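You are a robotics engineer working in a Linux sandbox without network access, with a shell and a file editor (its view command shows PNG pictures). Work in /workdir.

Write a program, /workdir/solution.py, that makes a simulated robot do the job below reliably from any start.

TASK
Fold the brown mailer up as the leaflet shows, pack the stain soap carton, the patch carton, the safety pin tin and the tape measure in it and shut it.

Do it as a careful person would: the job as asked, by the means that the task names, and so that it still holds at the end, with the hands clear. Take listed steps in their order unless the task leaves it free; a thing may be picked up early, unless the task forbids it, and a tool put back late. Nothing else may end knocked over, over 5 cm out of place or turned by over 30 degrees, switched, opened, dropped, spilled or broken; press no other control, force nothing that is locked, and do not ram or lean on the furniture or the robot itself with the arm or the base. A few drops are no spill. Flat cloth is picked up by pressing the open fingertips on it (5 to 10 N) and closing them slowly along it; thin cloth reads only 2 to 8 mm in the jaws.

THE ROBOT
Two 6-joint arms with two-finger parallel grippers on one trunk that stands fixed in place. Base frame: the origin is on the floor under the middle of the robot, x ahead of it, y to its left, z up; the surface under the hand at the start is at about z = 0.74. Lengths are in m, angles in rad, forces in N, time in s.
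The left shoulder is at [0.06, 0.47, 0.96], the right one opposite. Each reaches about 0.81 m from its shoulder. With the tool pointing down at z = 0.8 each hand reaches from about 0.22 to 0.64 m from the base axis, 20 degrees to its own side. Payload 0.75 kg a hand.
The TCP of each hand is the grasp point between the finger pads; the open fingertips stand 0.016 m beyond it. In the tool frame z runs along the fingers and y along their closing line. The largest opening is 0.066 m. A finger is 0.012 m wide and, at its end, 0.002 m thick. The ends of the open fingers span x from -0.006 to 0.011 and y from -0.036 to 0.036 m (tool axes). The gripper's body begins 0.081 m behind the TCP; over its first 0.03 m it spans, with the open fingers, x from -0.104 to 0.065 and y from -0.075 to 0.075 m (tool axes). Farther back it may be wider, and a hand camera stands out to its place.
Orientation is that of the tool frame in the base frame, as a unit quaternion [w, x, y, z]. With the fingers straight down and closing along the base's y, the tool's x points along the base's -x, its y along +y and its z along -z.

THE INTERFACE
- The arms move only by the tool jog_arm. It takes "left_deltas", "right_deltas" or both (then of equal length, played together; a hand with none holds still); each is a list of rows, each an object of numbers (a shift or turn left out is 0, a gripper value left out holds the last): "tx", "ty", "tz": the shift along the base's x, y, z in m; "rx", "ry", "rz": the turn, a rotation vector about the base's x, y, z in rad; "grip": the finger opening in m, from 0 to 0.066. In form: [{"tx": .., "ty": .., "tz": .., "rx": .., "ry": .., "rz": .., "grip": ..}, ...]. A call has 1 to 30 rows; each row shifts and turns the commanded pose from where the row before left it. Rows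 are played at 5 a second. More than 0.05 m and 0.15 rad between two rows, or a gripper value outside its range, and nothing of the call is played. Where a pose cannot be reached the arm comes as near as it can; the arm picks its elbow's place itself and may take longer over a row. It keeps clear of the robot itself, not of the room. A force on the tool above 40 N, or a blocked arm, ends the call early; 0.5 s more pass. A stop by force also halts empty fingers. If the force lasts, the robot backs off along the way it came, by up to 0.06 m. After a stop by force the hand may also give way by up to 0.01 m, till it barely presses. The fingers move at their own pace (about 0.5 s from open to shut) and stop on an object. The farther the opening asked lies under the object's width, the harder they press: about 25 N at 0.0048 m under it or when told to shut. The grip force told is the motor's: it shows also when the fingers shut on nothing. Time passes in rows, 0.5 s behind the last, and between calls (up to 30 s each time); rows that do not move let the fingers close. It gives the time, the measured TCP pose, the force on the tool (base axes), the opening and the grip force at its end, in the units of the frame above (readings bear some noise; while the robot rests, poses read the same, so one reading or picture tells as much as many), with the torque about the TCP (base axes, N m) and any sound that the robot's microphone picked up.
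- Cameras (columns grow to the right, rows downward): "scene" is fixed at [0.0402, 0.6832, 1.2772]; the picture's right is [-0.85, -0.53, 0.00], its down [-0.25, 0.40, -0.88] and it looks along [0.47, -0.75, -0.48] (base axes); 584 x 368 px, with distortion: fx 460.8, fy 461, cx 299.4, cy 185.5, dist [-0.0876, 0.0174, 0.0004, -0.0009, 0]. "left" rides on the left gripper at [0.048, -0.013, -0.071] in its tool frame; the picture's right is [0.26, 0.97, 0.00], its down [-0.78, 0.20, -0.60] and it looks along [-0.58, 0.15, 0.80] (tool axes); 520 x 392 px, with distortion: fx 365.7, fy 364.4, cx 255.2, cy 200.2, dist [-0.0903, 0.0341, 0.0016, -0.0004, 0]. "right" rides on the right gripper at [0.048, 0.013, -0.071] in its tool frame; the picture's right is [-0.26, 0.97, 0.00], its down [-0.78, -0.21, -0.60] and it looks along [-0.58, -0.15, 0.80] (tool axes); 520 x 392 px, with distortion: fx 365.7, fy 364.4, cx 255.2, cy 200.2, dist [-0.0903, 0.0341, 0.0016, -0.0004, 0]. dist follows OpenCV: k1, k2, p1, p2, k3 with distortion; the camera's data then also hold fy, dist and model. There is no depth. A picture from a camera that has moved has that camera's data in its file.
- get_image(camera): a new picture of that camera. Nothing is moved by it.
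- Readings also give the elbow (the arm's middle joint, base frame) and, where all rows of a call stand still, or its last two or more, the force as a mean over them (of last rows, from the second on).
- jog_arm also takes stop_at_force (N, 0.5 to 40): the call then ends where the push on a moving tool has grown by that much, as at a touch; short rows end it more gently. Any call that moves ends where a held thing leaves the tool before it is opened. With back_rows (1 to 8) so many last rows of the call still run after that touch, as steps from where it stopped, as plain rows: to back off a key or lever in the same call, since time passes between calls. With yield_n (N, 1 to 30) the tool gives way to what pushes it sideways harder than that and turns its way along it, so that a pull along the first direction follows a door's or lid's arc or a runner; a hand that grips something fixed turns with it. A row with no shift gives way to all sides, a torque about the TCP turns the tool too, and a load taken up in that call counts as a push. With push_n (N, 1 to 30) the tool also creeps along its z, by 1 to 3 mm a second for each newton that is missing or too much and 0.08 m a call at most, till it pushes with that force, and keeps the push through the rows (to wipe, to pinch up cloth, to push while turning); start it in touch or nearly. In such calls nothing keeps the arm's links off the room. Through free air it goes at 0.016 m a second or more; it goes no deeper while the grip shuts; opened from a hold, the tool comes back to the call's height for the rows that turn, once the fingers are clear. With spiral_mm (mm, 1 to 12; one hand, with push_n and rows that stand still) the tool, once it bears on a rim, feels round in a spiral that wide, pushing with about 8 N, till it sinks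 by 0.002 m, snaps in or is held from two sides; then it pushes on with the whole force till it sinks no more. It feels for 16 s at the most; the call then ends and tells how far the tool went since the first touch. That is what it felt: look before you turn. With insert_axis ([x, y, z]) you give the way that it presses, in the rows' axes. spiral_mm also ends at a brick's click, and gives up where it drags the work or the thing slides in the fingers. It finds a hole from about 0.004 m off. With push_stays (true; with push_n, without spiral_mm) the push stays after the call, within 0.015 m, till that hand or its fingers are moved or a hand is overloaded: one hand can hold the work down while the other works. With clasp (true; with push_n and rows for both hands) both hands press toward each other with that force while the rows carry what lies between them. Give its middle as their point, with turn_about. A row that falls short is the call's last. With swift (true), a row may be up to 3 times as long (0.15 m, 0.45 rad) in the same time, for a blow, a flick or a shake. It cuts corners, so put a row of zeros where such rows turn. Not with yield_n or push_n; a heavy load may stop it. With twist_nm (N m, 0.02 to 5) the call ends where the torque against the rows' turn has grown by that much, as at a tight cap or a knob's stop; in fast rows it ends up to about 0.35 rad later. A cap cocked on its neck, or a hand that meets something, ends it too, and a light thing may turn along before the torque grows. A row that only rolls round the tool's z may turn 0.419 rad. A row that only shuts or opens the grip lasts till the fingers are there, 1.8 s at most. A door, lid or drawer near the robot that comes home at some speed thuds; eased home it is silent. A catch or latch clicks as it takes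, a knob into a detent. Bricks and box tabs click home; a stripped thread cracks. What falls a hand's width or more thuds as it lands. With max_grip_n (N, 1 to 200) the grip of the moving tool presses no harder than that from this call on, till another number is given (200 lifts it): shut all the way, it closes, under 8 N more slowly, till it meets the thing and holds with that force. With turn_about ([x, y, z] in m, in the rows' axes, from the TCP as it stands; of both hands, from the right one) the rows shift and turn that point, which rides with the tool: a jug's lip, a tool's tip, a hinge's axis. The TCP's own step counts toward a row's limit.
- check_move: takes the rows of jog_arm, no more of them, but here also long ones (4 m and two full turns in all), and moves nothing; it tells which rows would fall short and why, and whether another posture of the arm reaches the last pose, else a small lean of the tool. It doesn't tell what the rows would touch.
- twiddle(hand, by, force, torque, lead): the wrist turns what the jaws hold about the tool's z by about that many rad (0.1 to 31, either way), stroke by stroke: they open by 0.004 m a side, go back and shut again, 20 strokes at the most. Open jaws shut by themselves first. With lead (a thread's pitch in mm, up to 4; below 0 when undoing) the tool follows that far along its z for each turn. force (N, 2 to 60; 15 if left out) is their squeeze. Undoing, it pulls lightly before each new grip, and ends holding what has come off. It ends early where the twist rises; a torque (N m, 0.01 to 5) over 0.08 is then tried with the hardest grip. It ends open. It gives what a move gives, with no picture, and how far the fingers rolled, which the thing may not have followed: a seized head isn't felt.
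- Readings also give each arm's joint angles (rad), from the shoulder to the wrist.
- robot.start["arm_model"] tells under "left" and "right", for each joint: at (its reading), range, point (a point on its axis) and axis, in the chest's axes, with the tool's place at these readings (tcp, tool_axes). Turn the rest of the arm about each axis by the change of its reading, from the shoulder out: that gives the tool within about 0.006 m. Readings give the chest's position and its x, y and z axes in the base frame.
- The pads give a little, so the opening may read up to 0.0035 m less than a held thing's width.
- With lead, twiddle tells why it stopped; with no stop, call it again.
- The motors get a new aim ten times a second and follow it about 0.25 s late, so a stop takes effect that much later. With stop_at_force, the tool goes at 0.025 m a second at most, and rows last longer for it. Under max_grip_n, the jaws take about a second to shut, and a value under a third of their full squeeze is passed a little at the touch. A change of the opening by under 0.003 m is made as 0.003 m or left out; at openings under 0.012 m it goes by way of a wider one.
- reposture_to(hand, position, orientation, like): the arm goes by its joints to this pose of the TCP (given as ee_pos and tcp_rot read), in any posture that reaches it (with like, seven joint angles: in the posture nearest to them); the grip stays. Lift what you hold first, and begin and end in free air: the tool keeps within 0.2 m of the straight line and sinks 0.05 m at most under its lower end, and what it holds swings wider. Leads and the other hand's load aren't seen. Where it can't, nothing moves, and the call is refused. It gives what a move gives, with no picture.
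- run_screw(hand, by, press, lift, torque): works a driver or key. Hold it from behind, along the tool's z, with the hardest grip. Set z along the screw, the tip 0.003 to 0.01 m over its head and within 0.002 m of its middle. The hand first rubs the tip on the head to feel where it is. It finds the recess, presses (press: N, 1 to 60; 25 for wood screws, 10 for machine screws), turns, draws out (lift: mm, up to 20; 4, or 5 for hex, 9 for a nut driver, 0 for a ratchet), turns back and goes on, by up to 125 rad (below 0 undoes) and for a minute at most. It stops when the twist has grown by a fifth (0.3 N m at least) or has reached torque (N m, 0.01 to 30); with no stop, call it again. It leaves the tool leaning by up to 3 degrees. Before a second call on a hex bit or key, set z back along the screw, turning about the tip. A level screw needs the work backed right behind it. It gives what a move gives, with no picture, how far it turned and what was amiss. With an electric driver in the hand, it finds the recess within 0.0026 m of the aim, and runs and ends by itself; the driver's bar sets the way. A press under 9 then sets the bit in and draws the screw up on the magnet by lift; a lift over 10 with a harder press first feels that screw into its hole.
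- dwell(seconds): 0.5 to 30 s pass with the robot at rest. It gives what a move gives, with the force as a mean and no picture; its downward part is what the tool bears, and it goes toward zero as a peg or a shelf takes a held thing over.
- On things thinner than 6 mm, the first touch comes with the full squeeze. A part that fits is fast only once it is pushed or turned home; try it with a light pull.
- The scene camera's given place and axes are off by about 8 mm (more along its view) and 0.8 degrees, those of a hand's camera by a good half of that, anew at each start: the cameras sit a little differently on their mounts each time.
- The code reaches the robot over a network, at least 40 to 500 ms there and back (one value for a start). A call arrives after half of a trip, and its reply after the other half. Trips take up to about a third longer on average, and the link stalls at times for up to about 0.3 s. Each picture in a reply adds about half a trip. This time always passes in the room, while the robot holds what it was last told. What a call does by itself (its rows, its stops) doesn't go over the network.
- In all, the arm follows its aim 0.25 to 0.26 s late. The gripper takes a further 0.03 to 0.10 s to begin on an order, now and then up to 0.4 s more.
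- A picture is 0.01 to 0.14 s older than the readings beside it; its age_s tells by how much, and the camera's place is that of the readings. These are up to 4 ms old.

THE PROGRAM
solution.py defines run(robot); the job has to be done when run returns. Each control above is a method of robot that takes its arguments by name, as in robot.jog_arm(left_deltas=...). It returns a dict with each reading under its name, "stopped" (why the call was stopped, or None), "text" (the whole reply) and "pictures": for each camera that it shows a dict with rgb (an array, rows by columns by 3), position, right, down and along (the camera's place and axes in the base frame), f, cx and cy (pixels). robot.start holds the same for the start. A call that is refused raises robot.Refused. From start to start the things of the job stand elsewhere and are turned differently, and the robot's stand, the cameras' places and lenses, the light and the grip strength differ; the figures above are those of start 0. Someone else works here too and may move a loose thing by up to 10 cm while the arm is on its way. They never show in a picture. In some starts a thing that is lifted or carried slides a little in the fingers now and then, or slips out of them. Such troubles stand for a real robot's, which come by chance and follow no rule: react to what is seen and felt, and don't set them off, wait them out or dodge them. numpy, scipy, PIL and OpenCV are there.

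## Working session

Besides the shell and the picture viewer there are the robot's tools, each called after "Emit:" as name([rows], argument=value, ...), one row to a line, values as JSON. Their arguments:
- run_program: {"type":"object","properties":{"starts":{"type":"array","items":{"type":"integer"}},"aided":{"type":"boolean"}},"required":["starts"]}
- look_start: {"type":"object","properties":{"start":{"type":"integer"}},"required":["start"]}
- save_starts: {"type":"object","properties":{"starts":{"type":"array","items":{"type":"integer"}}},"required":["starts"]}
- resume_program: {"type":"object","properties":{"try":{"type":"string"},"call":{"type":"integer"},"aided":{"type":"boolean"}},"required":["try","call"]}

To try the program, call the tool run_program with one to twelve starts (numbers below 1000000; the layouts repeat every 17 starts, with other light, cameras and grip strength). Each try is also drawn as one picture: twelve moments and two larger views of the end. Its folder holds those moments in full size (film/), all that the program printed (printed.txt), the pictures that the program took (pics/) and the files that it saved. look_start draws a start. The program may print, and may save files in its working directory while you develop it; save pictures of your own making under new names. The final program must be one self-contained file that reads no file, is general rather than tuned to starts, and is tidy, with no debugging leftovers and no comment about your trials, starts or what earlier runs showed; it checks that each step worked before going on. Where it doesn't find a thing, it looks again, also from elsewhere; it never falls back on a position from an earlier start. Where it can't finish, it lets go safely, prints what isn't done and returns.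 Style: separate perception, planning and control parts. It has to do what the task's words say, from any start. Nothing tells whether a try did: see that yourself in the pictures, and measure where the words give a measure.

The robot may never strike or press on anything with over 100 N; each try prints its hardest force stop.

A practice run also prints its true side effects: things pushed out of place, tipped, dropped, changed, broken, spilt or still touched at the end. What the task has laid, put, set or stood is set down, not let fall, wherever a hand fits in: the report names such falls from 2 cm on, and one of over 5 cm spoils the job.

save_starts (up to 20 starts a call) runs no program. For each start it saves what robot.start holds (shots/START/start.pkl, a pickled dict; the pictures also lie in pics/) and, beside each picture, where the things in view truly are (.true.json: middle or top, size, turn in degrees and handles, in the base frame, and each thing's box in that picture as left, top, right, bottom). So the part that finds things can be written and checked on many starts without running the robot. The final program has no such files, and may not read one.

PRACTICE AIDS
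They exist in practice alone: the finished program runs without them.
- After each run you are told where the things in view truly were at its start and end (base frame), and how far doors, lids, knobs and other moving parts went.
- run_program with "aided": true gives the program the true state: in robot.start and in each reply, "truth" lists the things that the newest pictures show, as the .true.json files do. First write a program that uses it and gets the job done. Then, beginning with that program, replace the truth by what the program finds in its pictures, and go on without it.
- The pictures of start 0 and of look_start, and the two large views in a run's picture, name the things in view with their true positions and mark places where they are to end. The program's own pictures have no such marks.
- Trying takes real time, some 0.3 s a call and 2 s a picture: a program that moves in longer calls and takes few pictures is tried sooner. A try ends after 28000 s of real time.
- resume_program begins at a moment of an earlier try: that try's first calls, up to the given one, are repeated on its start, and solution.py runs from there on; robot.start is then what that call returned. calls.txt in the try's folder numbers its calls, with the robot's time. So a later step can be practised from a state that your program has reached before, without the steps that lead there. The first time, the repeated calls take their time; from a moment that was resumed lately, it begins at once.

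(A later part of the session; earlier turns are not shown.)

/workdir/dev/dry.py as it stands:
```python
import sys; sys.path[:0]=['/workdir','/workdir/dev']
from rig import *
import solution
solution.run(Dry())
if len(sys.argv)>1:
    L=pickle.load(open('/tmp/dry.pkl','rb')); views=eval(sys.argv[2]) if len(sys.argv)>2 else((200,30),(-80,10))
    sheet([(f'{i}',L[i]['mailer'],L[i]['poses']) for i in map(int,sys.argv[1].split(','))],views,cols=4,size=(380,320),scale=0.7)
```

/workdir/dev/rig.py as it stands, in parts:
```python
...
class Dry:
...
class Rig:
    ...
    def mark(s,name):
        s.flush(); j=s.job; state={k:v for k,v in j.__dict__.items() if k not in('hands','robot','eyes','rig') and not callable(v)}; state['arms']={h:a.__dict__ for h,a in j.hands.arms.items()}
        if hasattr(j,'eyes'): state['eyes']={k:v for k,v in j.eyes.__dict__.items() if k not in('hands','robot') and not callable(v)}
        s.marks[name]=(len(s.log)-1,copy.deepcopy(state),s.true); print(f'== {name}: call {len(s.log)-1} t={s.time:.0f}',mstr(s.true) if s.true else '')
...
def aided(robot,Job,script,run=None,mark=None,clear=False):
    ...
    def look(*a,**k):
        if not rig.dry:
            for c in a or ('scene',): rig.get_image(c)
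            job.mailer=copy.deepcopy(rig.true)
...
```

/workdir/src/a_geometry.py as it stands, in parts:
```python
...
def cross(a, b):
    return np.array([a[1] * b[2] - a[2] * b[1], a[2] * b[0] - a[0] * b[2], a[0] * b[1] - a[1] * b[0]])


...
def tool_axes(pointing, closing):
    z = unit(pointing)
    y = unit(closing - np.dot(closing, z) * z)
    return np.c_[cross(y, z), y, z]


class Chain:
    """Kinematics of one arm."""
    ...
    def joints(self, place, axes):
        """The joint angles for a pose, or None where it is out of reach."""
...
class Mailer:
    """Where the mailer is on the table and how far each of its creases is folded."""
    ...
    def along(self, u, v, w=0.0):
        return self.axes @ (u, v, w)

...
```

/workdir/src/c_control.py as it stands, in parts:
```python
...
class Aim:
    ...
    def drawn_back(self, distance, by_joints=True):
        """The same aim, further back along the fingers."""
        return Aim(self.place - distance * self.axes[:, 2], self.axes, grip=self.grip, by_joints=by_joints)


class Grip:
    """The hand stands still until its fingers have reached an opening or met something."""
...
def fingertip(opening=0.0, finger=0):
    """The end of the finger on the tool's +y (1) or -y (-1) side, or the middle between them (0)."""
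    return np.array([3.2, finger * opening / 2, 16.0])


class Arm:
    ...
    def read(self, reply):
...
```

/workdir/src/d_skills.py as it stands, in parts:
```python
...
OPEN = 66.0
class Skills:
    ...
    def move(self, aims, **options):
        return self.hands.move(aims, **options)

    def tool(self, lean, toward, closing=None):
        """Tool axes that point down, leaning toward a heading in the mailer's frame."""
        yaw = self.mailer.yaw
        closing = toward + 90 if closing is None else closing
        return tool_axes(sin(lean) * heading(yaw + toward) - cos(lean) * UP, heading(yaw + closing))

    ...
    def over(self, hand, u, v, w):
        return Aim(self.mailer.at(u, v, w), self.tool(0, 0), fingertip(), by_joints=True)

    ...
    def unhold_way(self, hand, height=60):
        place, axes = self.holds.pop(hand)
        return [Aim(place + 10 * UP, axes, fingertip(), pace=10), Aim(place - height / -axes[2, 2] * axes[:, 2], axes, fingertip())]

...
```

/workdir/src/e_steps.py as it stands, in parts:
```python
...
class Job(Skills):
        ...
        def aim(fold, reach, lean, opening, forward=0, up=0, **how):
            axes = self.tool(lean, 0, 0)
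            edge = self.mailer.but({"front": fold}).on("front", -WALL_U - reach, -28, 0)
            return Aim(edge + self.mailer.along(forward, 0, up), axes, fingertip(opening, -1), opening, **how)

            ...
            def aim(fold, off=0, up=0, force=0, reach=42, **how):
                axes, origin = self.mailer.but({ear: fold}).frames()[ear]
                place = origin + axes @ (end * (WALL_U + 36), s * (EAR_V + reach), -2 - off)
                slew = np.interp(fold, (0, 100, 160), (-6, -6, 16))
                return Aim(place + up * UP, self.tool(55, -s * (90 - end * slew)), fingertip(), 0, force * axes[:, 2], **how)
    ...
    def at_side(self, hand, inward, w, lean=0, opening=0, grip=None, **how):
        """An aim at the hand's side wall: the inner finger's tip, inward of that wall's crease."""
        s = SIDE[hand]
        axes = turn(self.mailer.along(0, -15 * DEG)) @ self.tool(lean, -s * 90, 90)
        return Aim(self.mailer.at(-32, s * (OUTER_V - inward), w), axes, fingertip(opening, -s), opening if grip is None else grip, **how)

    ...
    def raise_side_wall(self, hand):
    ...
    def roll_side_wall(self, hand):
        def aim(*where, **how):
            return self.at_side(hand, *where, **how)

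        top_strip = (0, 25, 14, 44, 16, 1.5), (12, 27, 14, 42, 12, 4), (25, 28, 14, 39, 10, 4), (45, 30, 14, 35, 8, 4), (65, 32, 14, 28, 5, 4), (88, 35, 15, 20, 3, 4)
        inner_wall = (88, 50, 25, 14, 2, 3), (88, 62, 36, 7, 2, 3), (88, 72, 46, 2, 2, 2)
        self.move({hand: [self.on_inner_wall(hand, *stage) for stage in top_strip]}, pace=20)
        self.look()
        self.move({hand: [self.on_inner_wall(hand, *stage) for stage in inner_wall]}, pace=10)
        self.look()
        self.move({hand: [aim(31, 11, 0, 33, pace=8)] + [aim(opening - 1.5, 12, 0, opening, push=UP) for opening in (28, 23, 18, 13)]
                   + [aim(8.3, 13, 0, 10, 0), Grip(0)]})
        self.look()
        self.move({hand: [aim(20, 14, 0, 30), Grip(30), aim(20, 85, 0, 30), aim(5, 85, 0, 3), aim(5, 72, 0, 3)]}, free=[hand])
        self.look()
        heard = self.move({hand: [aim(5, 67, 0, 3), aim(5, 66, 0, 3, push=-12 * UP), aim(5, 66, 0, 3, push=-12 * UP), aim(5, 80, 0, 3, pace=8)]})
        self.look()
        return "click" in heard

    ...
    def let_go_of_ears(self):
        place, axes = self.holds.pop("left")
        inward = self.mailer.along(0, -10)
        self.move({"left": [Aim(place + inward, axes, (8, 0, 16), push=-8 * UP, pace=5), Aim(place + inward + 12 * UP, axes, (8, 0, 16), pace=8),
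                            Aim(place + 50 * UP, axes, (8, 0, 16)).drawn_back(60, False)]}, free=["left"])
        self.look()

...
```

Emit:
resume_program(try="044_start0", call=113, aided=true)

```text
start 0: the program ran to its end; ended at 269 s after 21 calls; force stops 0; side effects: none; picture: runs/046_start0/film.png
truly, at the start (base frame, m): brown mailer middle [0.346, -0.151, 0.741], turned -104.0 degrees; stain soap carton middle [0.353, 0.232, 0.757], turned 0.0 degrees; brown mailer inside top [0.35, -0.152, 0.743], turned -104.0 degrees; patch carton middle [0.475, 0.148, 0.756], turned 0.0 degrees; safety pin tin middle [0.353, 0.148, 0.757], turned -90.0 degrees; tape measure middle [0.477, 0.232, 0.756], turned 0.0 degrees; brown mailer front wall middle [0.251, -0.127, 0.741], turned to 0.0 degrees (shut 90.0, open 0.0); brown mailer left outer wall middle [0.379, -0.02, 0.741], turned to 0.0 degrees (shut 90.0, open 0.0); brown mailer back wall middle [0.441, -0.174, 0.741], turned to -0.0 degrees (shut 90.0, open 0.0); brown mailer left front ear middle [0.283, -0.002, 0.741], turned to -0.0 degrees (shut 90.0, open 0.0); brown mailer left wall top middle [0.387, 0.014, 0.741], turned to 0.0 degrees (shut 90.0, open 0.0); brown mailer left back ear middle [0.471, -0.048, 0.741], turned to 0.0 degrees (shut 90.0, open 0.0); brown mailer left inner wall middle [0.395, 0.047, 0.741], turned to 0.0 degrees (shut 90.0, open 0.0); brown mailer right outer wall middle [0.314, -0.282, 0.741], turned to 0.0 degrees (shut 90.0, open 0.0); brown mailer right back ear middle [0.409, -0.3, 0.741], turned to 0.0 degrees (shut 90.0, open 0.0); brown mailer right wall top middle [0.305, -0.316, 0.741], turned to 0.0 degrees (shut 90.0, open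 0.0)
truly, at the end (base frame, m): brown mailer middle [0.375, -0.139, 0.741], turned -92.0 degrees; stain soap carton middle [0.353, 0.232, 0.757], turned 0.0 degrees; brown mailer inside top [0.379, -0.139, 0.743], turned -92.0 degrees; patch carton middle [0.475, 0.148, 0.756], turned 0.0 degrees; safety pin tin middle [0.364, 0.13, 0.757], turned -88.0 degrees; tape measure middle [0.477, 0.232, 0.756], turned 0.0 degrees; brown mailer right front ear middle [0.333, -0.238, 0.773], turned to 89.6 degrees (shut 90.0, open 0.0); brown mailer right outer wall middle [0.371, -0.243, 0.773], turned to 89.6 degrees (shut 90.0, open 0.0); brown mailer right inner wall middle [0.371, -0.235, 0.775], turned to 99.3 degrees (shut 90.0, open 0.0); brown mailer right wall top middle [0.371, -0.239, 0.805], turned to 80.0 degrees (shut 90.0, open 0.0); brown mailer left inner wall middle [0.378, -0.025, 0.806], turned to 64.8 degrees (shut 90.0, open 0.0); brown mailer left front ear middle [0.34, -0.035, 0.773], turned to 84.4 degrees (shut 90.0, open 0.0); brown mailer left wall top middle [0.379, 0.005, 0.793], turned to 47.0 degrees (shut 90.0, open 0.0); brown mailer left outer wall middle [0.379, -0.015, 0.766], turned to 49.2 degrees (shut 90.0, open 0.0); brown mailer left lid wing middle [0.446, -0.026, 0.871], turned to -0.2 degrees (shut 90.0, open 0.0); brown mailer front wall middle [0.306, -0.137, 0.773], turned to 86.9 degrees (shut 90.0, open 0.0)
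truly, parts that move: brown mailer front wall turns from 90 (shut) to 0 (open) degrees: 0 at the start, 0 to 87 on the way, 86.9 at the end; brown mailer left outer wall turns from 90 (shut) to 0 (open) degrees: 0 at the start, 0 to 90 on the way, 49.2 at the end; brown mailer back wall turns from 90 (shut) to 0 (open) degrees: -0 at the start, -0 to -0 on the way, -0 at the end; brown mailer left front ear turns from 90 (shut) to 0 (open) degrees: -0 at the start, -0 to 89.6 on the way, 84.4 at the end; brown mailer left wall top turns from 90 (shut) to 0 (open) degrees: 0 at the start, 0 to 70.2 on the way, 47 at the end; brown mailer left back ear turns from 90 (shut) to 0 (open) degrees: 0 at the start, 0 to 0 on the way, 0 at the end; brown mailer left inner wall turns from 90 (shut) to 0 (open) degrees: 0 at the start, 0 to 110 on the way, 64.8 at the end; brown mailer right outer wall turns from 90 (shut) to 0 (open) degrees: 0 at the start, 0 to 90.1 on the way, 89.6 at the end
114 script L -33,100,19 e-1,-0,-3 F-1,1,4 o8 | li=110  
      [90.0, 70.1, 110.0] tip [-0.  97.   5.7]
116 script L -33,100,18 e-1,-0,-4 F4,-5,15 o8 |   
      [89.9, 70.2, 109.9] tip [-0.  97.   5.7]
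118 script L -36,100,8 e-6,3,-14 F2,-3,7 o15 g1 | @383,-141,0.1 li=108  
      [89.8, 69.6, 107.8] tip [ 0.  94.2  5.9]
120 script L -32,97,70 e-1,-1,-2 F-0,1,2 o4 | li=107  
      [89.7, 69.6, 106.8] tip [ 0.  93.1  5.9]
122 script L -32,98,67 e-0,0,-0 F2,-2,17 o4 |   
      [89.7, 69.9, 106.4] tip [-0.  93.   5.9]
124 script L -34,98,82 e-2,0,-3 F1,-2,-2 o4 |   
125 script R -30,-99,27 e1,3,1 F0,-2,2 o9 g12 | @383,-140,-0.3 rt=70 ri=110  
      [89.9, 70.2, 109.9] tip [ -0.  -97.    5.7]
127 script R -31,-99,26 e2,1,4 F-3,-3,17 o9 g12 | rt=78 ri=103  
      [90.0, 79.3, 101.0] tip [ -0.  -96.9   4.7]
129 script R -31,-99,17 e1,1,3 F-1,-1,20 o9 g12 | F=87 B=88 lfe=85 lo=50 lt=47 li=65 rt=80 ri=100  heard: click, click 
      [89.8, 80.2, 100.1] tip [ -0.  -96.9   4.6]
131 script R -31,-99,12 e1,1,2 F2,-1,21 o9 g12 |   
      [90.0, 80.3, 100.1] tip [  0.  -97.    4.5]
133 script R -22,-101,14 e-1,0,0 F0,-2,-3 o30 | @375,-139,-2.0   
      [89.6, 80.0, 99.3] tip [  0.  -95.9   4.6]
```

```bash
cd /workdir
python3 - <<'E'
s=open('src/e_steps.py').read()
i=s.index("        self.move({hand: [aim(31, 11, 0, 33, pace=8)]")
s=s[:i]+'''        self.move({hand: [aim(31, 12, 0, 33, pace=8)] + [aim(opening - 1.5, w, 0, opening, push=UP) for opening, w in ((28, 13), (23, 15), (18, 18), (14, 20))]
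                   + [aim(8.3, 21, 0, 10, 0), Grip(0)]}, max_grip_n=8)
        self.look()
        heard = self.move({hand: [aim(8.3, 19, 0, 10, 0, push=-16 * UP), aim(8.3, 11, 0, 10, 0, push=-19 * UP, pace=3)]})
        heard += self.move({hand: [aim(8.3, 12, 0, 10, 0)]})
        self.look()
        return "click" in heard

    def let_go_of_ears(self):
        place, axes = self.holds.pop("left")
        self.move({"left": [Aim(place + 12 * UP, axes, (8, 0, 16), pace=8), Aim(place + 50 * UP, axes, (8, 0, 16)).drawn_back(60, False)]}, free=["left"])
        self.look()

    def slide_to(self, x, y, others=lambda: {}):
        self.mailer = Mailer(x, y, 0, self.mailer.folds)
        self.move({"right": [self.at_side("right", 8.3, 12, 0, 10, 0)]} | others(), pace=20, max_grip_n=200)
        self.look()

    def let_go_of_wall(self, hand):
        self.move({hand: [Grip(24), self.at_side(hand, 15, 40, 0, 24), self.at_side(hand, 15, 100, 0, 24)]}, free=[hand])

    def on_wing(self, hand, lid, wing, grip, lean=22, **how):
        s = SIDE[hand]
        axes, origin = self.mailer.but({"back": np.interp(lid, (5, 20), (86, 90)), "lid": lid, f"{hand} wing": wing}).frames()[f"{hand} wing"]
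        return Aim(origin + axes @ (LID_U + 92, s * (WING_V + 33), CARD / 2), axes @ tool_axes((-cos(lean), -s * sin(lean), 0), -s * UP), fingertip(), grip, **how)

    def fold_wings(self):
        lid = self.mailer.folds["lid"] + self.mailer.folds["back"] - 86
        self.move({hand: [self.at_side(hand, -50, 190, 20, 40), self.on_wing(hand, lid, 0, 40).drawn_back(50), self.on_wing(hand, lid, 0, 40, pace=25)] for hand in HANDS}, free=HANDS)
        self.look()
        self.move({hand: [Grip(0)] + [self.on_wing(hand, 2, wing, 0) for wing in (15, 35, 55, 75, 97)] for hand in HANDS}, pace=20, twist=0.11, max_grip_n=200)
        self.look()
        self.move({hand: [self.on_wing(hand, lid, wing, 0, lean) for lid, wing, lean in ((12, 97, 22), (25, 94, 22), (40, 92, 15), (56, 91, 6))] for hand in HANDS}, pace=15, wait=0.6)
        self.look()
        self.move({hand: [self.on_wing(hand, 50, 90, 0, 8), Grip(16), self.on_wing(hand, 48, 90, 16, 8).drawn_back(55, False)] for hand in HANDS}, pace=25, free=HANDS)
        self.look()

    def on_tuck(self, lid, tuck, grip, **how):
        axes, origin = self.mailer.but({"back": 88, "lid": lid, "tuck": tuck}).frames()["tuck"]
        return Aim(origin + axes @ (TUCK_U + 28, 75, CARD / 2), axes @ tool_axes((0, -1, 0), UP), fingertip(), grip, **how)

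    def over_tuck(self, lid, tuck, spare=0, **how):
        """The right fingertips on the lid and the tuck, either side of their crease."""
        frames = self.mailer.but({"back": 88, "lid": lid, "tuck": tuck}).frames()
        upper, lower = (frames[name][1] + frames[name][0] @ (TUCK_U + reach, -25, 0) for name, reach in (("lid", -30), ("tuck", 30)))
        axes = tool_axes(np.cross(upper - lower, self.mailer.along(0, -1)), upper - lower)
        return Aim((upper + lower) / 2, axes, fingertip(), min(np.linalg.norm(upper - lower) + spare, OPEN), **how)

    def tuck_in(self):
        lid = self.mailer.folds["lid"]
        self.move({"left": [self.on_tuck(lid, 0, OPEN).drawn_back(70), self.on_tuck(lid, 0, OPEN, pace=25)],
                   "right": [self.over("right", -20, -200, 220)]}, free=HANDS)
        self.look()
        self.move({"left": [Grip(0)] + [self.on_tuck(40, tuck, 0) for tuck in (0, 25, 50, 75, 95)]}, pace=20, twist=0.12)
        self.look()
        self.rig.mark("tuck")
        self.move({"right": [self.over_tuck(40, 92, 20).drawn_back(50), self.over_tuck(40, 92, 20, pace=20), self.over_tuck(40, 92, -2)]})
        self.look()
        self.move({"left": [Grip(10), self.on_tuck(40, 95, 10).drawn_back(30, False), self.on_tuck(40, 95, 10).drawn_back(90, False)]}, free=["left"])
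        self.look()
        self.move({"right": [self.over_tuck(lid, tuck, -2) for lid, tuck in ((43, 105), (47, 116), (55, 116), (63, 116))]}, pace=12)
        self.look()
        self.move({"right": [self.over_tuck(lid, tuck, -2) for lid, tuck in ((70, 116), (77, 112))]}, pace=12)
        self.look()
        self.rig.mark("tucked")
'''
open('src/e_steps.py','w').write(s)
E
cat > solution.py <<'E'
import sys; sys.path[:0]=['/workdir/src','/workdir/dev']
from rig import *
from e_steps import *
def script(j,rig):
    j.move({'right': j.unhold_way('right', 70)}, free=['right'])
    j.raise_side_wall('right')
    print(j.roll_side_wall('right'))
    j.let_go_of_ears()
    j.slide_to(385,-250)
    rig.mark('right side')
    j.raise_side_wall('left')
    j.slide_to(375,-145,lambda:{'left':[j.at_side('left',-10,86,46)]})
    print(j.roll_side_wall('left'))
    j.let_go_of_wall('left')
    j.slide_to(345,-110,lambda:{'left':[j.at_side('left',15,100,0,24)]})
    j.let_go_of_wall('right')
    if rig.dry: j.mailer.folds.update({f'{h} {n}':a for h in HANDS for n,a in(('outer',90),('top',80),('inner',100),('front ear',90),('back ear',90))})
    rig.mark('box')
    j.fold_wings()
    if rig.dry: j.mailer.folds.update({'lid':40,'left wing':87,'right wing':87})
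    rig.mark('wings')
    j.tuck_in()
def run(robot): aided(robot,Job,script,38,'square')
E
python3 dev/dry.py 103,104,105,107,109,110,113 "((210,30),)" | tail -22
```

```text
== wings: call 106 t=62 @381,-206,-0.1 F=86 B=86 L=4 lfe=74 lbe=74 li=20 rfe=82 rbe=80 ri=15 rw=-2
107 tuck_in L -29,75,189 o66 | R -20,-200,220 o16 | L=40 lw=87 rw=87 l.cam~beam:1@6 r.rail~T:2@5 l.fing-1~beam:-13@13 l.fing+1~beam:-11@13 l.rail~beam:-2@11 l.body~beam:10@10 
108 tuck_in L -29,75,189 o66 | R -20,-200,220 o16 |   
109 tuck_in L -32,75,148 o0 |   
== tuck: call 109 t=76 @381,-206,-0.1 F=86 B=86 L=4 lfe=74 lbe=74 li=20 rfe=82 rbe=80 ri=15 rw=-2
110 tuck_in R -13,-25,146 o42 |  r.fing-1~T:-8@17 r.fing+1~L:-3@17 
111 tuck_in L -32,165,148 o10 |  r.fing+1~L:-3@0 r.fing-1~T:-8@0 
16))]}, pace=12)
    ~~~~~~~~~^^^^^^^^^^^^^^^^^^^^^^^^^^^^^^^^^^^^^^^^^^^^^^^^^^^^^^^^^^^^^^^^^^^^^^^^^^^^^^^^^^^^^^^^^^^^^^^^^^^^^^^^^^^^^^^^^^^
  File "/workdir/src/d_skills.py", line 14, in move
    return self.hands.move(aims, **options)
           ~~~~~~~~~~~~~~~^^^^^^^^^^^^^^^^^
  File "/workdir/src/c_control.py", line 153, in move
    rows = {hand: self.arms[hand].rows(way, pace, twist) for hand, way in aims.items()}
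                  ~~~~~~~~~~~~~~~~~~~~^^^^^^^^^^^^^^^^^^
  File "/workdir/src/c_control.py", line 109, in rows
    first, last, push = self.goal, self.readings_for(aim.place, aim.axes), self.push
                                   ~~~~~~~~~~~~~~~~~^^^^^^^^^^^^^^^^^^^^^
  File "/workdir/src/c_control.py", line 98, in readings_for
    raise Trouble(f"the {self.hand} hand cannot reach {np.round(place)}")
c_control.Trouble: the right hand cannot reach [ 304. -138.  860.]
Traceback (most recent call last):
  File "/workdir/dev/dry.py", line 7, in <module>
    sheet([(f'{i}',L[i]['mailer'],L[i]['poses']) for i in map(int,sys.argv[1].split(','))],views,cols=4,size=(380,320),scale=0.7)
                   ~^^^
IndexError: list index out of range
```

```bash
cd /workdir && sed -i 's/axes = tool_axes(np.cross(upper - lower, self.mailer.along(0, -1)), upper - lower)/axes = tool_axes(np.cross(upper - lower, self.mailer.along(0, -1)), lower - upper)/' src/e_steps.py && cat > /tmp/q.py <<'E'
import sys; sys.path[:0]=['/workdir/src','/workdir/dev']
from rig import *
from e_steps import *
j=Job(Dry()); j.mailer=Mailer(345,-110,0)
def q(h,a):
    r=Chain(h).joints(a.place,a.axes); return None if r is None else (r/DEG).round()
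for h in HANDS:
    for a in((4,0,0),(2,97,0),(56,91,0,6)): print(h,a,q(h,j.on_wing(h,*a)))
for f in(0,1):
  for t in(0,50,95):
    a=j.on_tuck(40,t,0)
    if f: a.axes=a.axes@np.diag([-1,-1,1])
    print(f,t,q('left',a))
for a in((40,92),(55,116),(77,112)): print(a,q('right',j.over_tuck(*a)))
E
python3 /tmp/q.py
```

```text
left (4, 0, 0) [ 47.  37.  67.  17.  62. -49.]
left (2, 97, 0) [ 63.  48.  44. -19.  81.  72.]
left (56, 91, 0, 6) [ 82.  47.  82. -72.  67. 124.]
right (4, 0, 0) [ 24.  13. 105.  25.  55. -79.]
right (2, 97, 0) [ 48.  11. 107. -21.  52.  66.]
right (56, 91, 0, 6) [ 76.  23. 136. -92.  59. 157.]
0 0 [ 48.  34. 111. 133.  65. -14.]
0 50 [ 49.  37. 112. 135.  67. -67.]
0 95 [  49.   40.  111.  135.   68. -113.]
1 0 [ 48.  34. 111. 133.  65. 166.]
1 50 [ 49.  37. 112. 135.  67. 113.]
1 95 [ 49.  40. 111. 135.  68.  67.]
(40, 92) [ 49.  23.  90.   5.  72. -43.]
(55, 116) [ 62.  16. 109. -25.  48. -12.]
(77, 112) [ 73.  22. 120. -63.  45.  32.]
```

```bash
cd /workdir && python3 - <<'E'
s=open('src/e_steps.py').read()
old=s[s.index("        self.move({\"left\": [self.on_tuck(lid, 0, OPEN).drawn_back(70)"):s.index("        self.look()\n        self.move({\"left\": [Grip(0)] + [self.on_tuck(40")]
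new='''        aside = {hand: Aim(self.mailer.at(-50, 210 * s, 170), self.tool(30, -s * 50), fingertip(), by_joints=True) for hand, s in SIDE.items()}
        self.move({"left": [aside["left"], self.on_tuck(lid, 0, OPEN).drawn_back(110), self.on_tuck(lid, 0, OPEN, pace=30)],
                   "right": [aside["right"], Aim(self.mailer.at(-30, -170, 200), self.tool(0, 0, 180), fingertip(), OPEN, by_joints=True)]}, free=HANDS)
'''
s=s.replace(old,new)
open('src/e_steps.py','w').write(s)
E
python3 dev/dry.py 103,104,105,107,109,110,112,113 "((210,30),)" | tail -18
```

```text
100 let_go_of_ L -32,100,100 o24 |  r.fing-1~rfe:-5@0 
101 slide_to L -32,100,100 o24 | R -32,-100,12 o0 | @345,-110,0.0  r.fing+1~rfe:-8@0 r.fing-1~rfe:-4@2 
102 let_go_of_ R -32,-100,100 o24 |   
== box: call 102 t=47 @381,-206,-0.1 F=86 B=86 L=4 lfe=74 lbe=74 li=20 rfe=82 rbe=80 ri=15 rw=-2
103 fold_wings L 72,125,156 o40 | R 72,-125,156 o40 | lfe=90 lbe=90 lo=90 lt=80 li=100 rfe=90 rbe=90 ro=90 rt=80 ri=100  
104 fold_wings L 41,88,157 o0 | R 41,-88,157 o0 |  r.fing-1~rw:-6@2 l.fing+1~lw:-6@3 
105 fold_wings L -28,91,88 o0 | R -28,-91,88 o0 |   
106 fold_wings L -70,92,132 o16 | R -70,-92,132 o16 |   
== wings: call 106 t=62 @381,-206,-0.1 F=86 B=86 L=4 lfe=74 lbe=74 li=20 rfe=82 rbe=80 ri=15 rw=-2
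107 tuck_in L -29,75,189 o66 | R -30,-170,200 o66 | L=40 lw=87 rw=87 l.fing+1~beam:4@22 
108 tuck_in L -29,75,189 o66 | R -30,-170,200 o66 |   
109 tuck_in L -32,75,148 o0 |   
== tuck: call 109 t=75 @381,-206,-0.1 F=86 B=86 L=4 lfe=74 lbe=74 li=20 rfe=82 rbe=80 ri=15 rw=-2
110 tuck_in R -13,-25,146 o42 |  r.fing-1~L:-3@7 r.fing+1~T:-8@7 
111 tuck_in L -32,165,148 o10 |  r.fing-1~L:-3@0 r.fing+1~T:-8@0 
112 tuck_in R -33,-25,106 o32 |  r.fing-1~L:-7@3 r.fing+1~T:-4@0 r.cam~T:-9@4 r.fing-1~T:-13@5 r.rail~T:-5@7 r.body~T:-1@6 
113 tuck_in R -41,-25,80 o34 |  r.rail~T:-6@0 r.rail~beam:10@3 
== tucked: call 113 t=84 @381,-206,-0.1 F=86 B=86 L=4 lfe=74 lbe=74 li=20 rfe=82 rbe=80 ri=15 rw=-2
```

View /tmp/m.png

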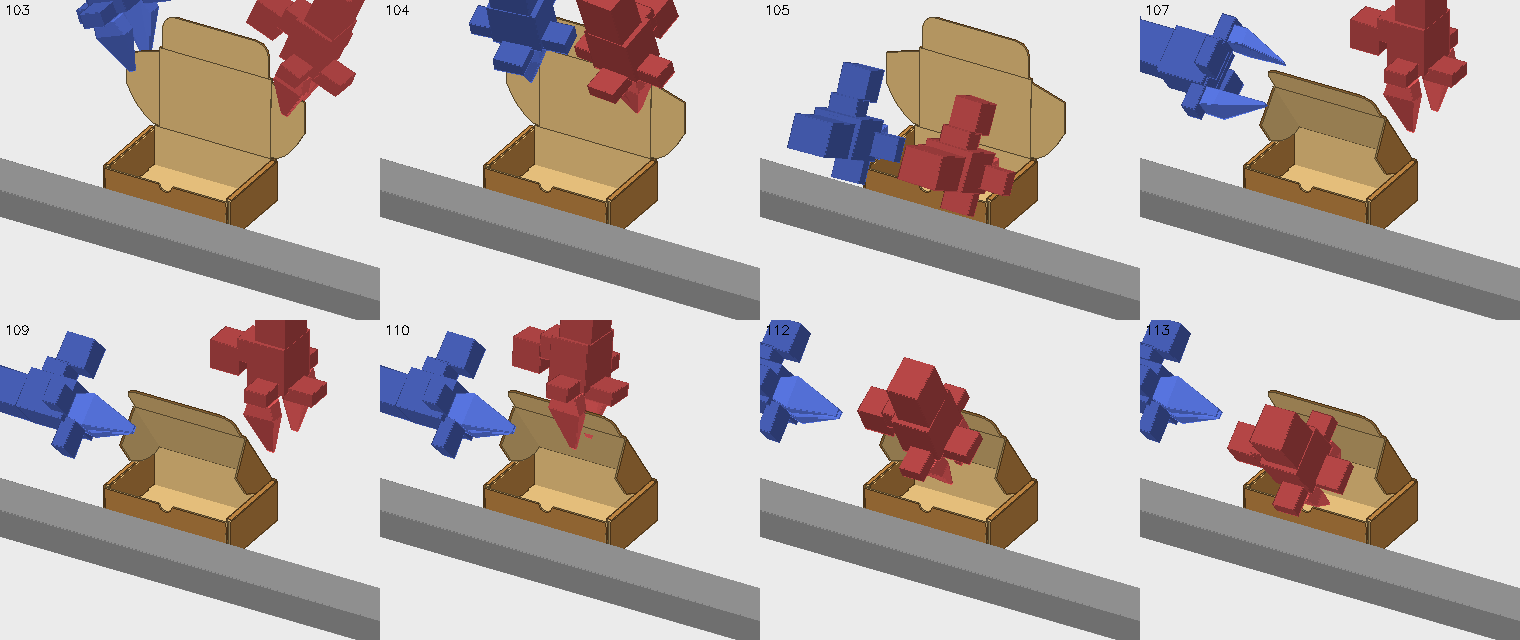

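```bash
cd /workdir && sed -i 's/self.mailer.at(-50, 210 \* s, 170), self.tool(30, -s \* 50)/self.mailer.at(-20, 230 * s, 220), self.tool(35, -s * 55)/' src/e_steps.py && sed -i 's/slide_to(345,-110/slide_to(355,-105/' solution.py && python3 dev/dry.py | tail -12 | cut -c1-200
```

```text
105 fold_wings L -28,91,88 o0 | R -28,-91,88 o0 |   
106 fold_wings L -70,92,132 o16 | R -70,-92,132 o16 |   
== wings: call 106 t=62 @381,-206,-0.1 F=86 B=86 L=4 lfe=74 lbe=74 li=20 rfe=82 rbe=80 ri=15 rw=-2
107 tuck_in L -29,75,189 o66 | R -30,-170,200 o66 | L=40 lw=87 rw=87  
108 tuck_in L -29,75,189 o66 | R -30,-170,200 o66 |   
109 tuck_in L -32,75,148 o0 |   
== tuck: call 109 t=75 @381,-206,-0.1 F=86 B=86 L=4 lfe=74 lbe=74 li=20 rfe=82 rbe=80 ri=15 rw=-2
110 tuck_in R -13,-25,146 o42 |  r.fing-1~L:-3@7 r.fing+1~T:-8@7 
111 tuck_in L -32,165,148 o10 |  r.fing-1~L:-3@0 r.fing+1~T:-8@0 
112 tuck_in R -33,-25,106 o32 |  r.fing-1~L:-7@3 r.fing+1~T:-4@0 r.cam~T:-9@4 r.fing-1~T:-13@5 r.rail~T:-5@7 r.body~T:-1@6 
113 tuck_in R -41,-25,80 o34 |  r.rail~T:-6@0 
== tucked: call 113 t=84 @381,-206,-0.1 F=86 B=86 L=4 lfe=74 lbe=74 li=20 rfe=82 rbe=80 ri=15 rw=-2
```

Emit:
resume_program(try="038_start0", call=81, aided=true)

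```text
start 0: the program ran to its end; ended at 294 s after 56 calls; force stops 0; side effects: none; picture: runs/047_start0/film.png
truly, at the start (base frame, m): brown mailer middle [0.346, -0.151, 0.741], turned -104.0 degrees; stain soap carton middle [0.353, 0.232, 0.757], turned 0.0 degrees; brown mailer inside top [0.35, -0.152, 0.743], turned -104.0 degrees; patch carton middle [0.475, 0.148, 0.756], turned 0.0 degrees; safety pin tin middle [0.353, 0.148, 0.757], turned -90.0 degrees; tape measure middle [0.477, 0.232, 0.756], turned 0.0 degrees; brown mailer front wall middle [0.251, -0.127, 0.741], turned to 0.0 degrees (shut 90.0, open 0.0); brown mailer left outer wall middle [0.379, -0.02, 0.741], turned to 0.0 degrees (shut 90.0, open 0.0); brown mailer back wall middle [0.441, -0.174, 0.741], turned to -0.0 degrees (shut 90.0, open 0.0); brown mailer left front ear middle [0.283, -0.002, 0.741], turned to -0.0 degrees (shut 90.0, open 0.0); brown mailer left wall top middle [0.387, 0.014, 0.741], turned to 0.0 degrees (shut 90.0, open 0.0); brown mailer left back ear middle [0.471, -0.048, 0.741], turned to 0.0 degrees (shut 90.0, open 0.0); brown mailer left inner wall middle [0.395, 0.047, 0.741], turned to 0.0 degrees (shut 90.0, open 0.0); brown mailer right outer wall middle [0.314, -0.282, 0.741], turned to 0.0 degrees (shut 90.0, open 0.0); brown mailer right back ear middle [0.409, -0.3, 0.741], turned to 0.0 degrees (shut 90.0, open 0.0); brown mailer right wall top middle [0.305, -0.316, 0.741], turned to 0.0 degrees (shut 90.0, open 0.0)
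truly, at the end (base frame, m): brown mailer middle [0.29, -0.209, 0.741], turned -93.0 degrees; stain soap carton middle [0.353, 0.232, 0.757], turned 0.0 degrees; brown mailer inside top [0.294, -0.209, 0.743], turned -93.0 degrees; patch carton middle [0.475, 0.148, 0.756], turned 0.0 degrees; safety pin tin middle [0.353, 0.148, 0.757], turned -90.0 degrees; tape measure middle [0.477, 0.232, 0.756], turned 0.0 degrees; brown mailer front wall middle [0.222, -0.206, 0.773], turned to 87.0 degrees (shut 90.0, open 0.0); brown mailer left lid wing middle [0.326, -0.101, 0.861], turned to 40.2 degrees (shut 90.0, open 0.0); brown mailer right wall top middle [0.286, -0.309, 0.804], turned to 91.5 degrees (shut 90.0, open 0.0); brown mailer lid middle [0.336, -0.211, 0.865], turned to 24.5 degrees (shut 90.0, open 0.0); brown mailer right front ear middle [0.248, -0.308, 0.773], turned to 89.6 degrees (shut 90.0, open 0.0); brown mailer right inner wall middle [0.286, -0.306, 0.773], turned to 87.8 degrees (shut 90.0, open 0.0); brown mailer right outer wall middle [0.286, -0.313, 0.773], turned to 89.6 degrees (shut 90.0, open 0.0); brown mailer right lid wing middle [0.313, -0.317, 0.859], turned to 50.3 degrees (shut 90.0, open 0.0); brown mailer tuck flap middle [0.295, -0.209, 0.948], turned to 14.1 degrees (shut 90.0, open 0.0); brown mailer left inner wall middle [0.299, -0.012, 0.763], turned to 33.8 degrees (shut 90.0, open 0.0)
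truly, parts that move: brown mailer front wall turns from 90 (shut) to 0 (open) degrees: 0 at the start, 0 to 89.7 on the way, 87 at the end; brown mailer left outer wall turns from 90 (shut) to 0 (open) degrees: 0 at the start, -1.1 to 3.3 on the way, 3.3 at the end; brown mailer back wall turns from 90 (shut) to 0 (open) degrees: -0 at the start, -0 to 83.9 on the way, 83.9 at the end; brown mailer left front ear turns from 90 (shut) to 0 (open) degrees: -0 at the start, -0 to 76.6 on the way, 27.8 at the end; brown mailer left wall top turns from 90 (shut) to 0 (open) degrees: 0 at the start, -0.1 to 2.5 on the way, 2.5 at the end; brown mailer left back ear turns from 90 (shut) to 0 (open) degrees: 0 at the start, 0 to 76.3 on the way, 61.9 at the end; brown mailer left inner wall turns from 90 (shut) to 0 (open) degrees: 0 at the start, 0 to 34.7 on the way, 33.8 at the end; brown mailer right outer wall turns from 90 (shut) to 0 (open) degrees: 0 at the start, 0 to 90.2 on the way, 89.6 at the end
be=90 ro=90 rt=70 ri=110 rw=-2
99 raise_side L -34,234,7 e-2,0,1 F-1,2,2 o0 g19 |   
100 raise_side L -35,117,84 e-1,-1,-2 F-2,4,1 o0 g20 | @388,-249,0.4 tilt1 B=84 lbe=62 lo=-1 lt=9 li=35 rt=73 ri=108  
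102 slide_to L -37,113,85 e0,-2,-1 F3,-3,-2 o0 g20 | R -32,-99,15 e4,-1,3 F-2,-6,10 o8 | @380,-147,-0.2 lo=0 lt=2  
104 roll_side_ L -22,98,57 e9,3,3 F-1,4,7 o26 | F=90 lfe=64  
106 roll_side_ L -27,99,20 e5,5,-2 F-2,7,2 o27 | lfe=24  
108 roll_side_ L -30,100,22 e2,0,1 F2,-4,-2 o1 | lfe=32  
110 roll_side_ L -33,108,2 e-1,8,-9 F-3,5,17 o1 | F=84 lfe=2  
111 roll_side_ L -30,106,5 e2,6,-7 F-0,2,-1 o1 | lfe=8  
False
113 let_go_of_ L -29,102,100 e3,2,-0 F0,-1,-2 o24 | lfe=27  
114 slide_to L -38,103,99 e-0,-0,-1 F2,-5,-1 o24 | R -32,-99,16 e4,-2,4 F-1,-6,10 o8 | @360,-108,-0.4   
116 let_go_of_ R -30,-101,99 e1,-1,-1 F-0,-0,-2 o24 | ri=105  
== box: call 116 t=250 @359,-108,-0.5 F=84 B=84 L=4 lfe=27 lbe=62 lt=2 li=34 rfe=90 rbe=90 ro=90 rt=75 ri=105 rw=-1
117 fold_wings L 71,125,154 e-2,-1,-2 F-3,3,0 o40 | R 72,-121,157 e-2,3,1 F1,1,2 o40 |   
119 fold_wings L 43,88,156 e1,-1,-1 F-3,6,-3 o2 | R 46,-89,158 e1,-1,1 F-2,-4,-0 o2 | @357,-108,-1.4 lt=1 lw=97 rw=96  
121 fold_wings L -28,90,92 e0,-1,4 F-1,1,3 o2 | R -26,-91,96 e3,1,8 F0,-1,8 o2 | @357,-107,-1.1 B=91 L=51 lw=91 rw=92  
123 fold_wings L 9,92,131 e1,-1,-1 F1,-3,-2 o16 | R 8,-92,132 e1,-1,0 F1,3,-2 o16 | @280,-106,-0.6 tilt1 B=83 L=19 lw=80 rw=84  
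== wings: call 124 t=267 @280,-106,-0.6 tilt1 F=85 B=83 L=19 lfe=28 lbe=62 li=34 lw=80 rfe=90 rbe=90 ro=90 rt=76 ri=103 rw=83
125 tuck_in L -80,285,189 e-86,102,-21 F0,0,1 o66 | R -28,-75,203 e-1,-11,4 F-1,-2,-1 o66 | @279,-212,-3.3 F=84 B=84 lt=3 rt=78 ri=101 rw=54  
126 tuck_in L 10,181,217 e-3,-1,2 F-2,3,1 o66 | R -27,-65,201 e-0,0,1 F-2,-3,-0 o66 | lw=40  
128 tuck_in L -32,75,147 e-0,-0,-0 F-2,2,2 o0 g18 |   
== tuck: call 129 t=283 @279,-212,-3.3 F=84 B=84 L=19 lfe=28 lbe=62 lt=2 li=34 lw=40 rfe=90 rbe=90 ro=90 rt=78 ri=101 rw=54
130 tuck_in R -19,-24,153 e6,1,7 F1,-1,10 o42 | @290,-213,-2.5 tilt17 B=71 L=23 T=31 lo=3 ro=89 rt=84 ri=96 rw=51  heard: click, click 
132 tuck_in L -33,163,148 e1,-0,0 F1,-3,-4 o10 | @291,-212,-3.0 tilt18 T=33 lo=18  
134 tuck_in R -31,-25,110 e1,2,4 F0,-0,6 o33 | @290,-209,-2.5 B=84 L=26 T=32 lo=2 rt=89 ri=90  
136 tuck_in R -41,-25,86 e1,0,7 F0,1,3 o33 | F=87 B=87 L=24 T=14 rt=92 ri=88  
== tucked: call 137 t=293 @290,-209,-2.5 F=87 B=87 L=24 T=14 lfe=28 lbe=62 lo=2 lt=2 li=34 lw=40 rfe=90 rbe=90 ro=90 rt=92 ri=88 rw=50
```

```bash
cd /workdir && head -14 runs/047_start0/printed.txt | cut -c1-200; python3 dev/view.py 47 99,100,121,123 "((200,25),)" 0.9
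```

```text
82 script R -1,-185,72 e-0,-2,-1 F-1,1,-2 o40 |   
83 raise_side R -31,-236,3 e0,-2,2 F1,-2,2 o0 g11 |   
84 raise_side R -33,-117,86 e0,-2,0 F1,-3,2 o0 g11 | @381,-205,0.3 tilt2 lfe=77 lbe=76 lo=2 rfe=88 rbe=88 ro=75 rt=4 ri=25  
86 roll_side_ R -33,-95,53 e-3,-1,-1 F-3,-1,2 o28 g1 | @381,-206,0.0 F=87 B=86 lfe=74 lbe=74 lo=1 rfe=90 rbe=90 ro=90 rt=88 ri=39  
88 roll_side_ R -33,-92,23 e-1,1,1 F-2,-1,4 o28 | ro=89 rt=98 ri=60  
90 roll_side_ R -33,-92,23 e1,6,2 F3,5,-3 o25 g6 | @382,-208,0.6 tilt2 lfe=73 lbe=73 lo=2 ri=64  
92 roll_side_ R -31,-91,15 e-3,1,4 F-6,0,32 o25 g7 | @380,-216,-0.2 F=91 B=91 lfe=62 lbe=61 lo=1 rt=95 ri=67  
93 roll_side_ R -31,-92,16 e-2,0,4 F-3,1,7 o25 g7 |   
False
95 let_go_of_ L 4,152,122 e3,4,-1 F3,-3,-3 o3 | @381,-216,0.5 F=85 lfe=61 rt=93 ri=69  
97 slide_to R -32,-99,16 e4,6,4 F3,3,-0 o8 | @387,-244,1.4 F=84 B=90 ro=90 rt=70 ri=110  
== right side: call 98 t=221 @387,-244,1.3 F=84 B=90 L=4 lfe=61 lbe=60 li=20 rfe=90 rbe=90 ro=90 rt=70 ri=110 rw=-2
99 raise_side L -34,234,7 e-2,0,1 F-1,2,2 o0 g19 |   
100 raise_side L -35,117,84 e-1,-1,-2 F-2,4,1 o0 g20 | @388,-249,0.4 tilt1 B=84 lbe=62 lo=-1 lt=9 li=35 rt=73 ri=108  
99 l.fing-1~li:5 r.fing-1~rfe:1 r.fing+1~rfe:4 r.fing-1~ro:-2 r.fing-1~rt:1 r.fing+1~rt:2 r.fing-1~ri:4 r.fing+1~ri:0
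100 r.fing-1~rfe:1 r.fing+1~rfe:4 r.fing-1~ro:-2 r.fing-1~rt:0 r.fing+1~rt:2 r.fing-1~ri:4 r.fing+1~ri:0
121 l.fing-1~lw:1 l.fing+1~lw:-2 r.fing-1~rw:-1 r.fing+1~rw:-0
123 l.fing+1~lw:-2 r.fing-1~rw:0
```

```bash
cd /workdir && python3 - <<'E'
s=open('src/e_steps.py').read()
s=s.replace('''                   + [aim(8.3, 21, 0, 10, 0), Grip(0)]}, max_grip_n=8)
        self.look()
        heard = self.move({hand: [aim(8.3, 19, 0, 10, 0, push=-16 * UP), aim(8.3, 11, 0, 10, 0, push=-19 * UP, pace=3)]})
''','''                   + [aim(8.3, 21, 0, 10, 0), Grip(0)]}, max_grip_n=200)
        self.look()
        heard = self.move({hand: [aim(8.3, 21, 0, 10, 0), aim(8.3, 19, 0, 10, 0, push=-16 * UP), aim(8.3, 11, 0, 10, 0, push=-19 * UP, pace=3)]}, max_grip_n=8)
''')
s=s.replace('''        self.move({"left": [Aim(place + 12 * UP, axes, (8, 0, 16), pace=8), Aim(place + 50 * UP, axes, (8, 0, 16)).drawn_back(60, False)]}, free=["left"])
''','''        inward = self.mailer.along(0, -10)
        self.move({"left": [Aim(place + inward, axes, (8, 0, 16), push=-8 * UP, pace=5), Aim(place + inward + 12 * UP, axes, (8, 0, 16), pace=8),
                            Aim(place + 50 * UP, axes, (8, 0, 16)).drawn_back(60, False)]}, free=["left"])
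''')
i=s.index('        self.move({hand: [self.on_wing(hand, lid, wing, 0, lean) for'); k=s.index('    def on_tuck')
s=s[:i]+'''        self.move({hand: [self.on_wing(hand, lid, wing, 0, lean) for lid, wing, lean in ((12, 97, 22), (25, 94, 22), (44, 91, 18))] for hand in HANDS}, pace=15)
        self.look()

    def off_wing(self, hand):
        s = SIDE[hand]
        return [Grip(30), self.on_wing(hand, 44, 91, 30, 18).drawn_back(50, False),
                Aim(self.mailer.at(-20, 230 * s, 220), self.tool(35, -s * 55), fingertip(), by_joints=True)]

'''+s[k:]
i=s.index('        lid = self.mailer.folds["lid"]\n        aside'); k=s.index('        self.rig.mark("tuck")')
s=s[:i]+'''        self.move({"left": self.off_wing("left") + [self.on_tuck(42, 0, OPEN).drawn_back(110), self.on_tuck(42, 0, OPEN).drawn_back(30, False)]}, free=["left"])
        self.look()
        self.move({"left": [self.on_tuck(42, 0, 50, pace=15), Grip(0)]})
        self.look()
        self.move({"right": self.off_wing("right") + [Aim(self.mailer.at(-30, -170, 200), self.tool(0, 0, 180), fingertip(), OPEN, by_joints=True)]}, free=["right"])
        self.look()
        self.move({"left": [self.on_tuck(40, tuck, 0) for tuck in (0, 25, 50, 75, 95)]}, pace=20, twist=0.12)
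        self.look()
'''+s[k:]
open('src/e_steps.py','w').write(s)
E
python3 dev/dry.py | tail -16 | cut -c1-200
```

```text
103 fold_wings L 72,125,156 o40 | R 72,-125,156 o40 | lfe=90 lbe=90 lo=90 lt=80 li=100 rfe=90 rbe=90 ro=90 rt=80 ri=100  
104 fold_wings L 41,88,157 o0 | R 41,-88,157 o0 |  r.fing-1~rw:-6@2 l.fing+1~lw:-6@3 
105 fold_wings L -21,91,108 o0 | R -21,-91,108 o0 |   
== wings: call 105 t=60 @381,-206,-0.1 F=86 B=86 L=4 lfe=74 lbe=74 li=20 rfe=82 rbe=80 ri=15 rw=-2
106 tuck_in L -33,105,185 o66 | L=40 lw=87 rw=87 r.fing-1~rw:-4@0 
107 tuck_in L -33,105,185 o66 |  r.fing-1~rw:-4@0 
108 tuck_in L -33,75,185 o0 |  r.fing-1~rw:-4@0 
109 tuck_in R -30,-170,200 o30 |   
110 tuck_in R -30,-170,200 o66 |   
111 tuck_in L -32,75,148 o0 |   
== tuck: call 111 t=85 @381,-206,-0.1 F=86 B=86 L=4 lfe=74 lbe=74 li=20 rfe=82 rbe=80 ri=15 rw=-2
112 tuck_in R -13,-25,146 o42 |  r.fing-1~L:-3@7 r.fing+1~T:-8@7 
113 tuck_in L -32,165,148 o10 |  r.fing-1~L:-3@0 r.fing+1~T:-8@0 
114 tuck_in R -33,-25,106 o32 |  r.fing-1~L:-7@3 r.fing+1~T:-4@0 r.cam~T:-9@4 r.fing-1~T:-13@5 r.rail~T:-5@7 r.body~T:-1@6 
115 tuck_in R -41,-25,80 o34 |  r.rail~T:-6@0 
== tucked: call 115 t=93 @381,-206,-0.1 F=86 B=86 L=4 lfe=74 lbe=74 li=20 rfe=82 rbe=80 ri=15 rw=-2
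```

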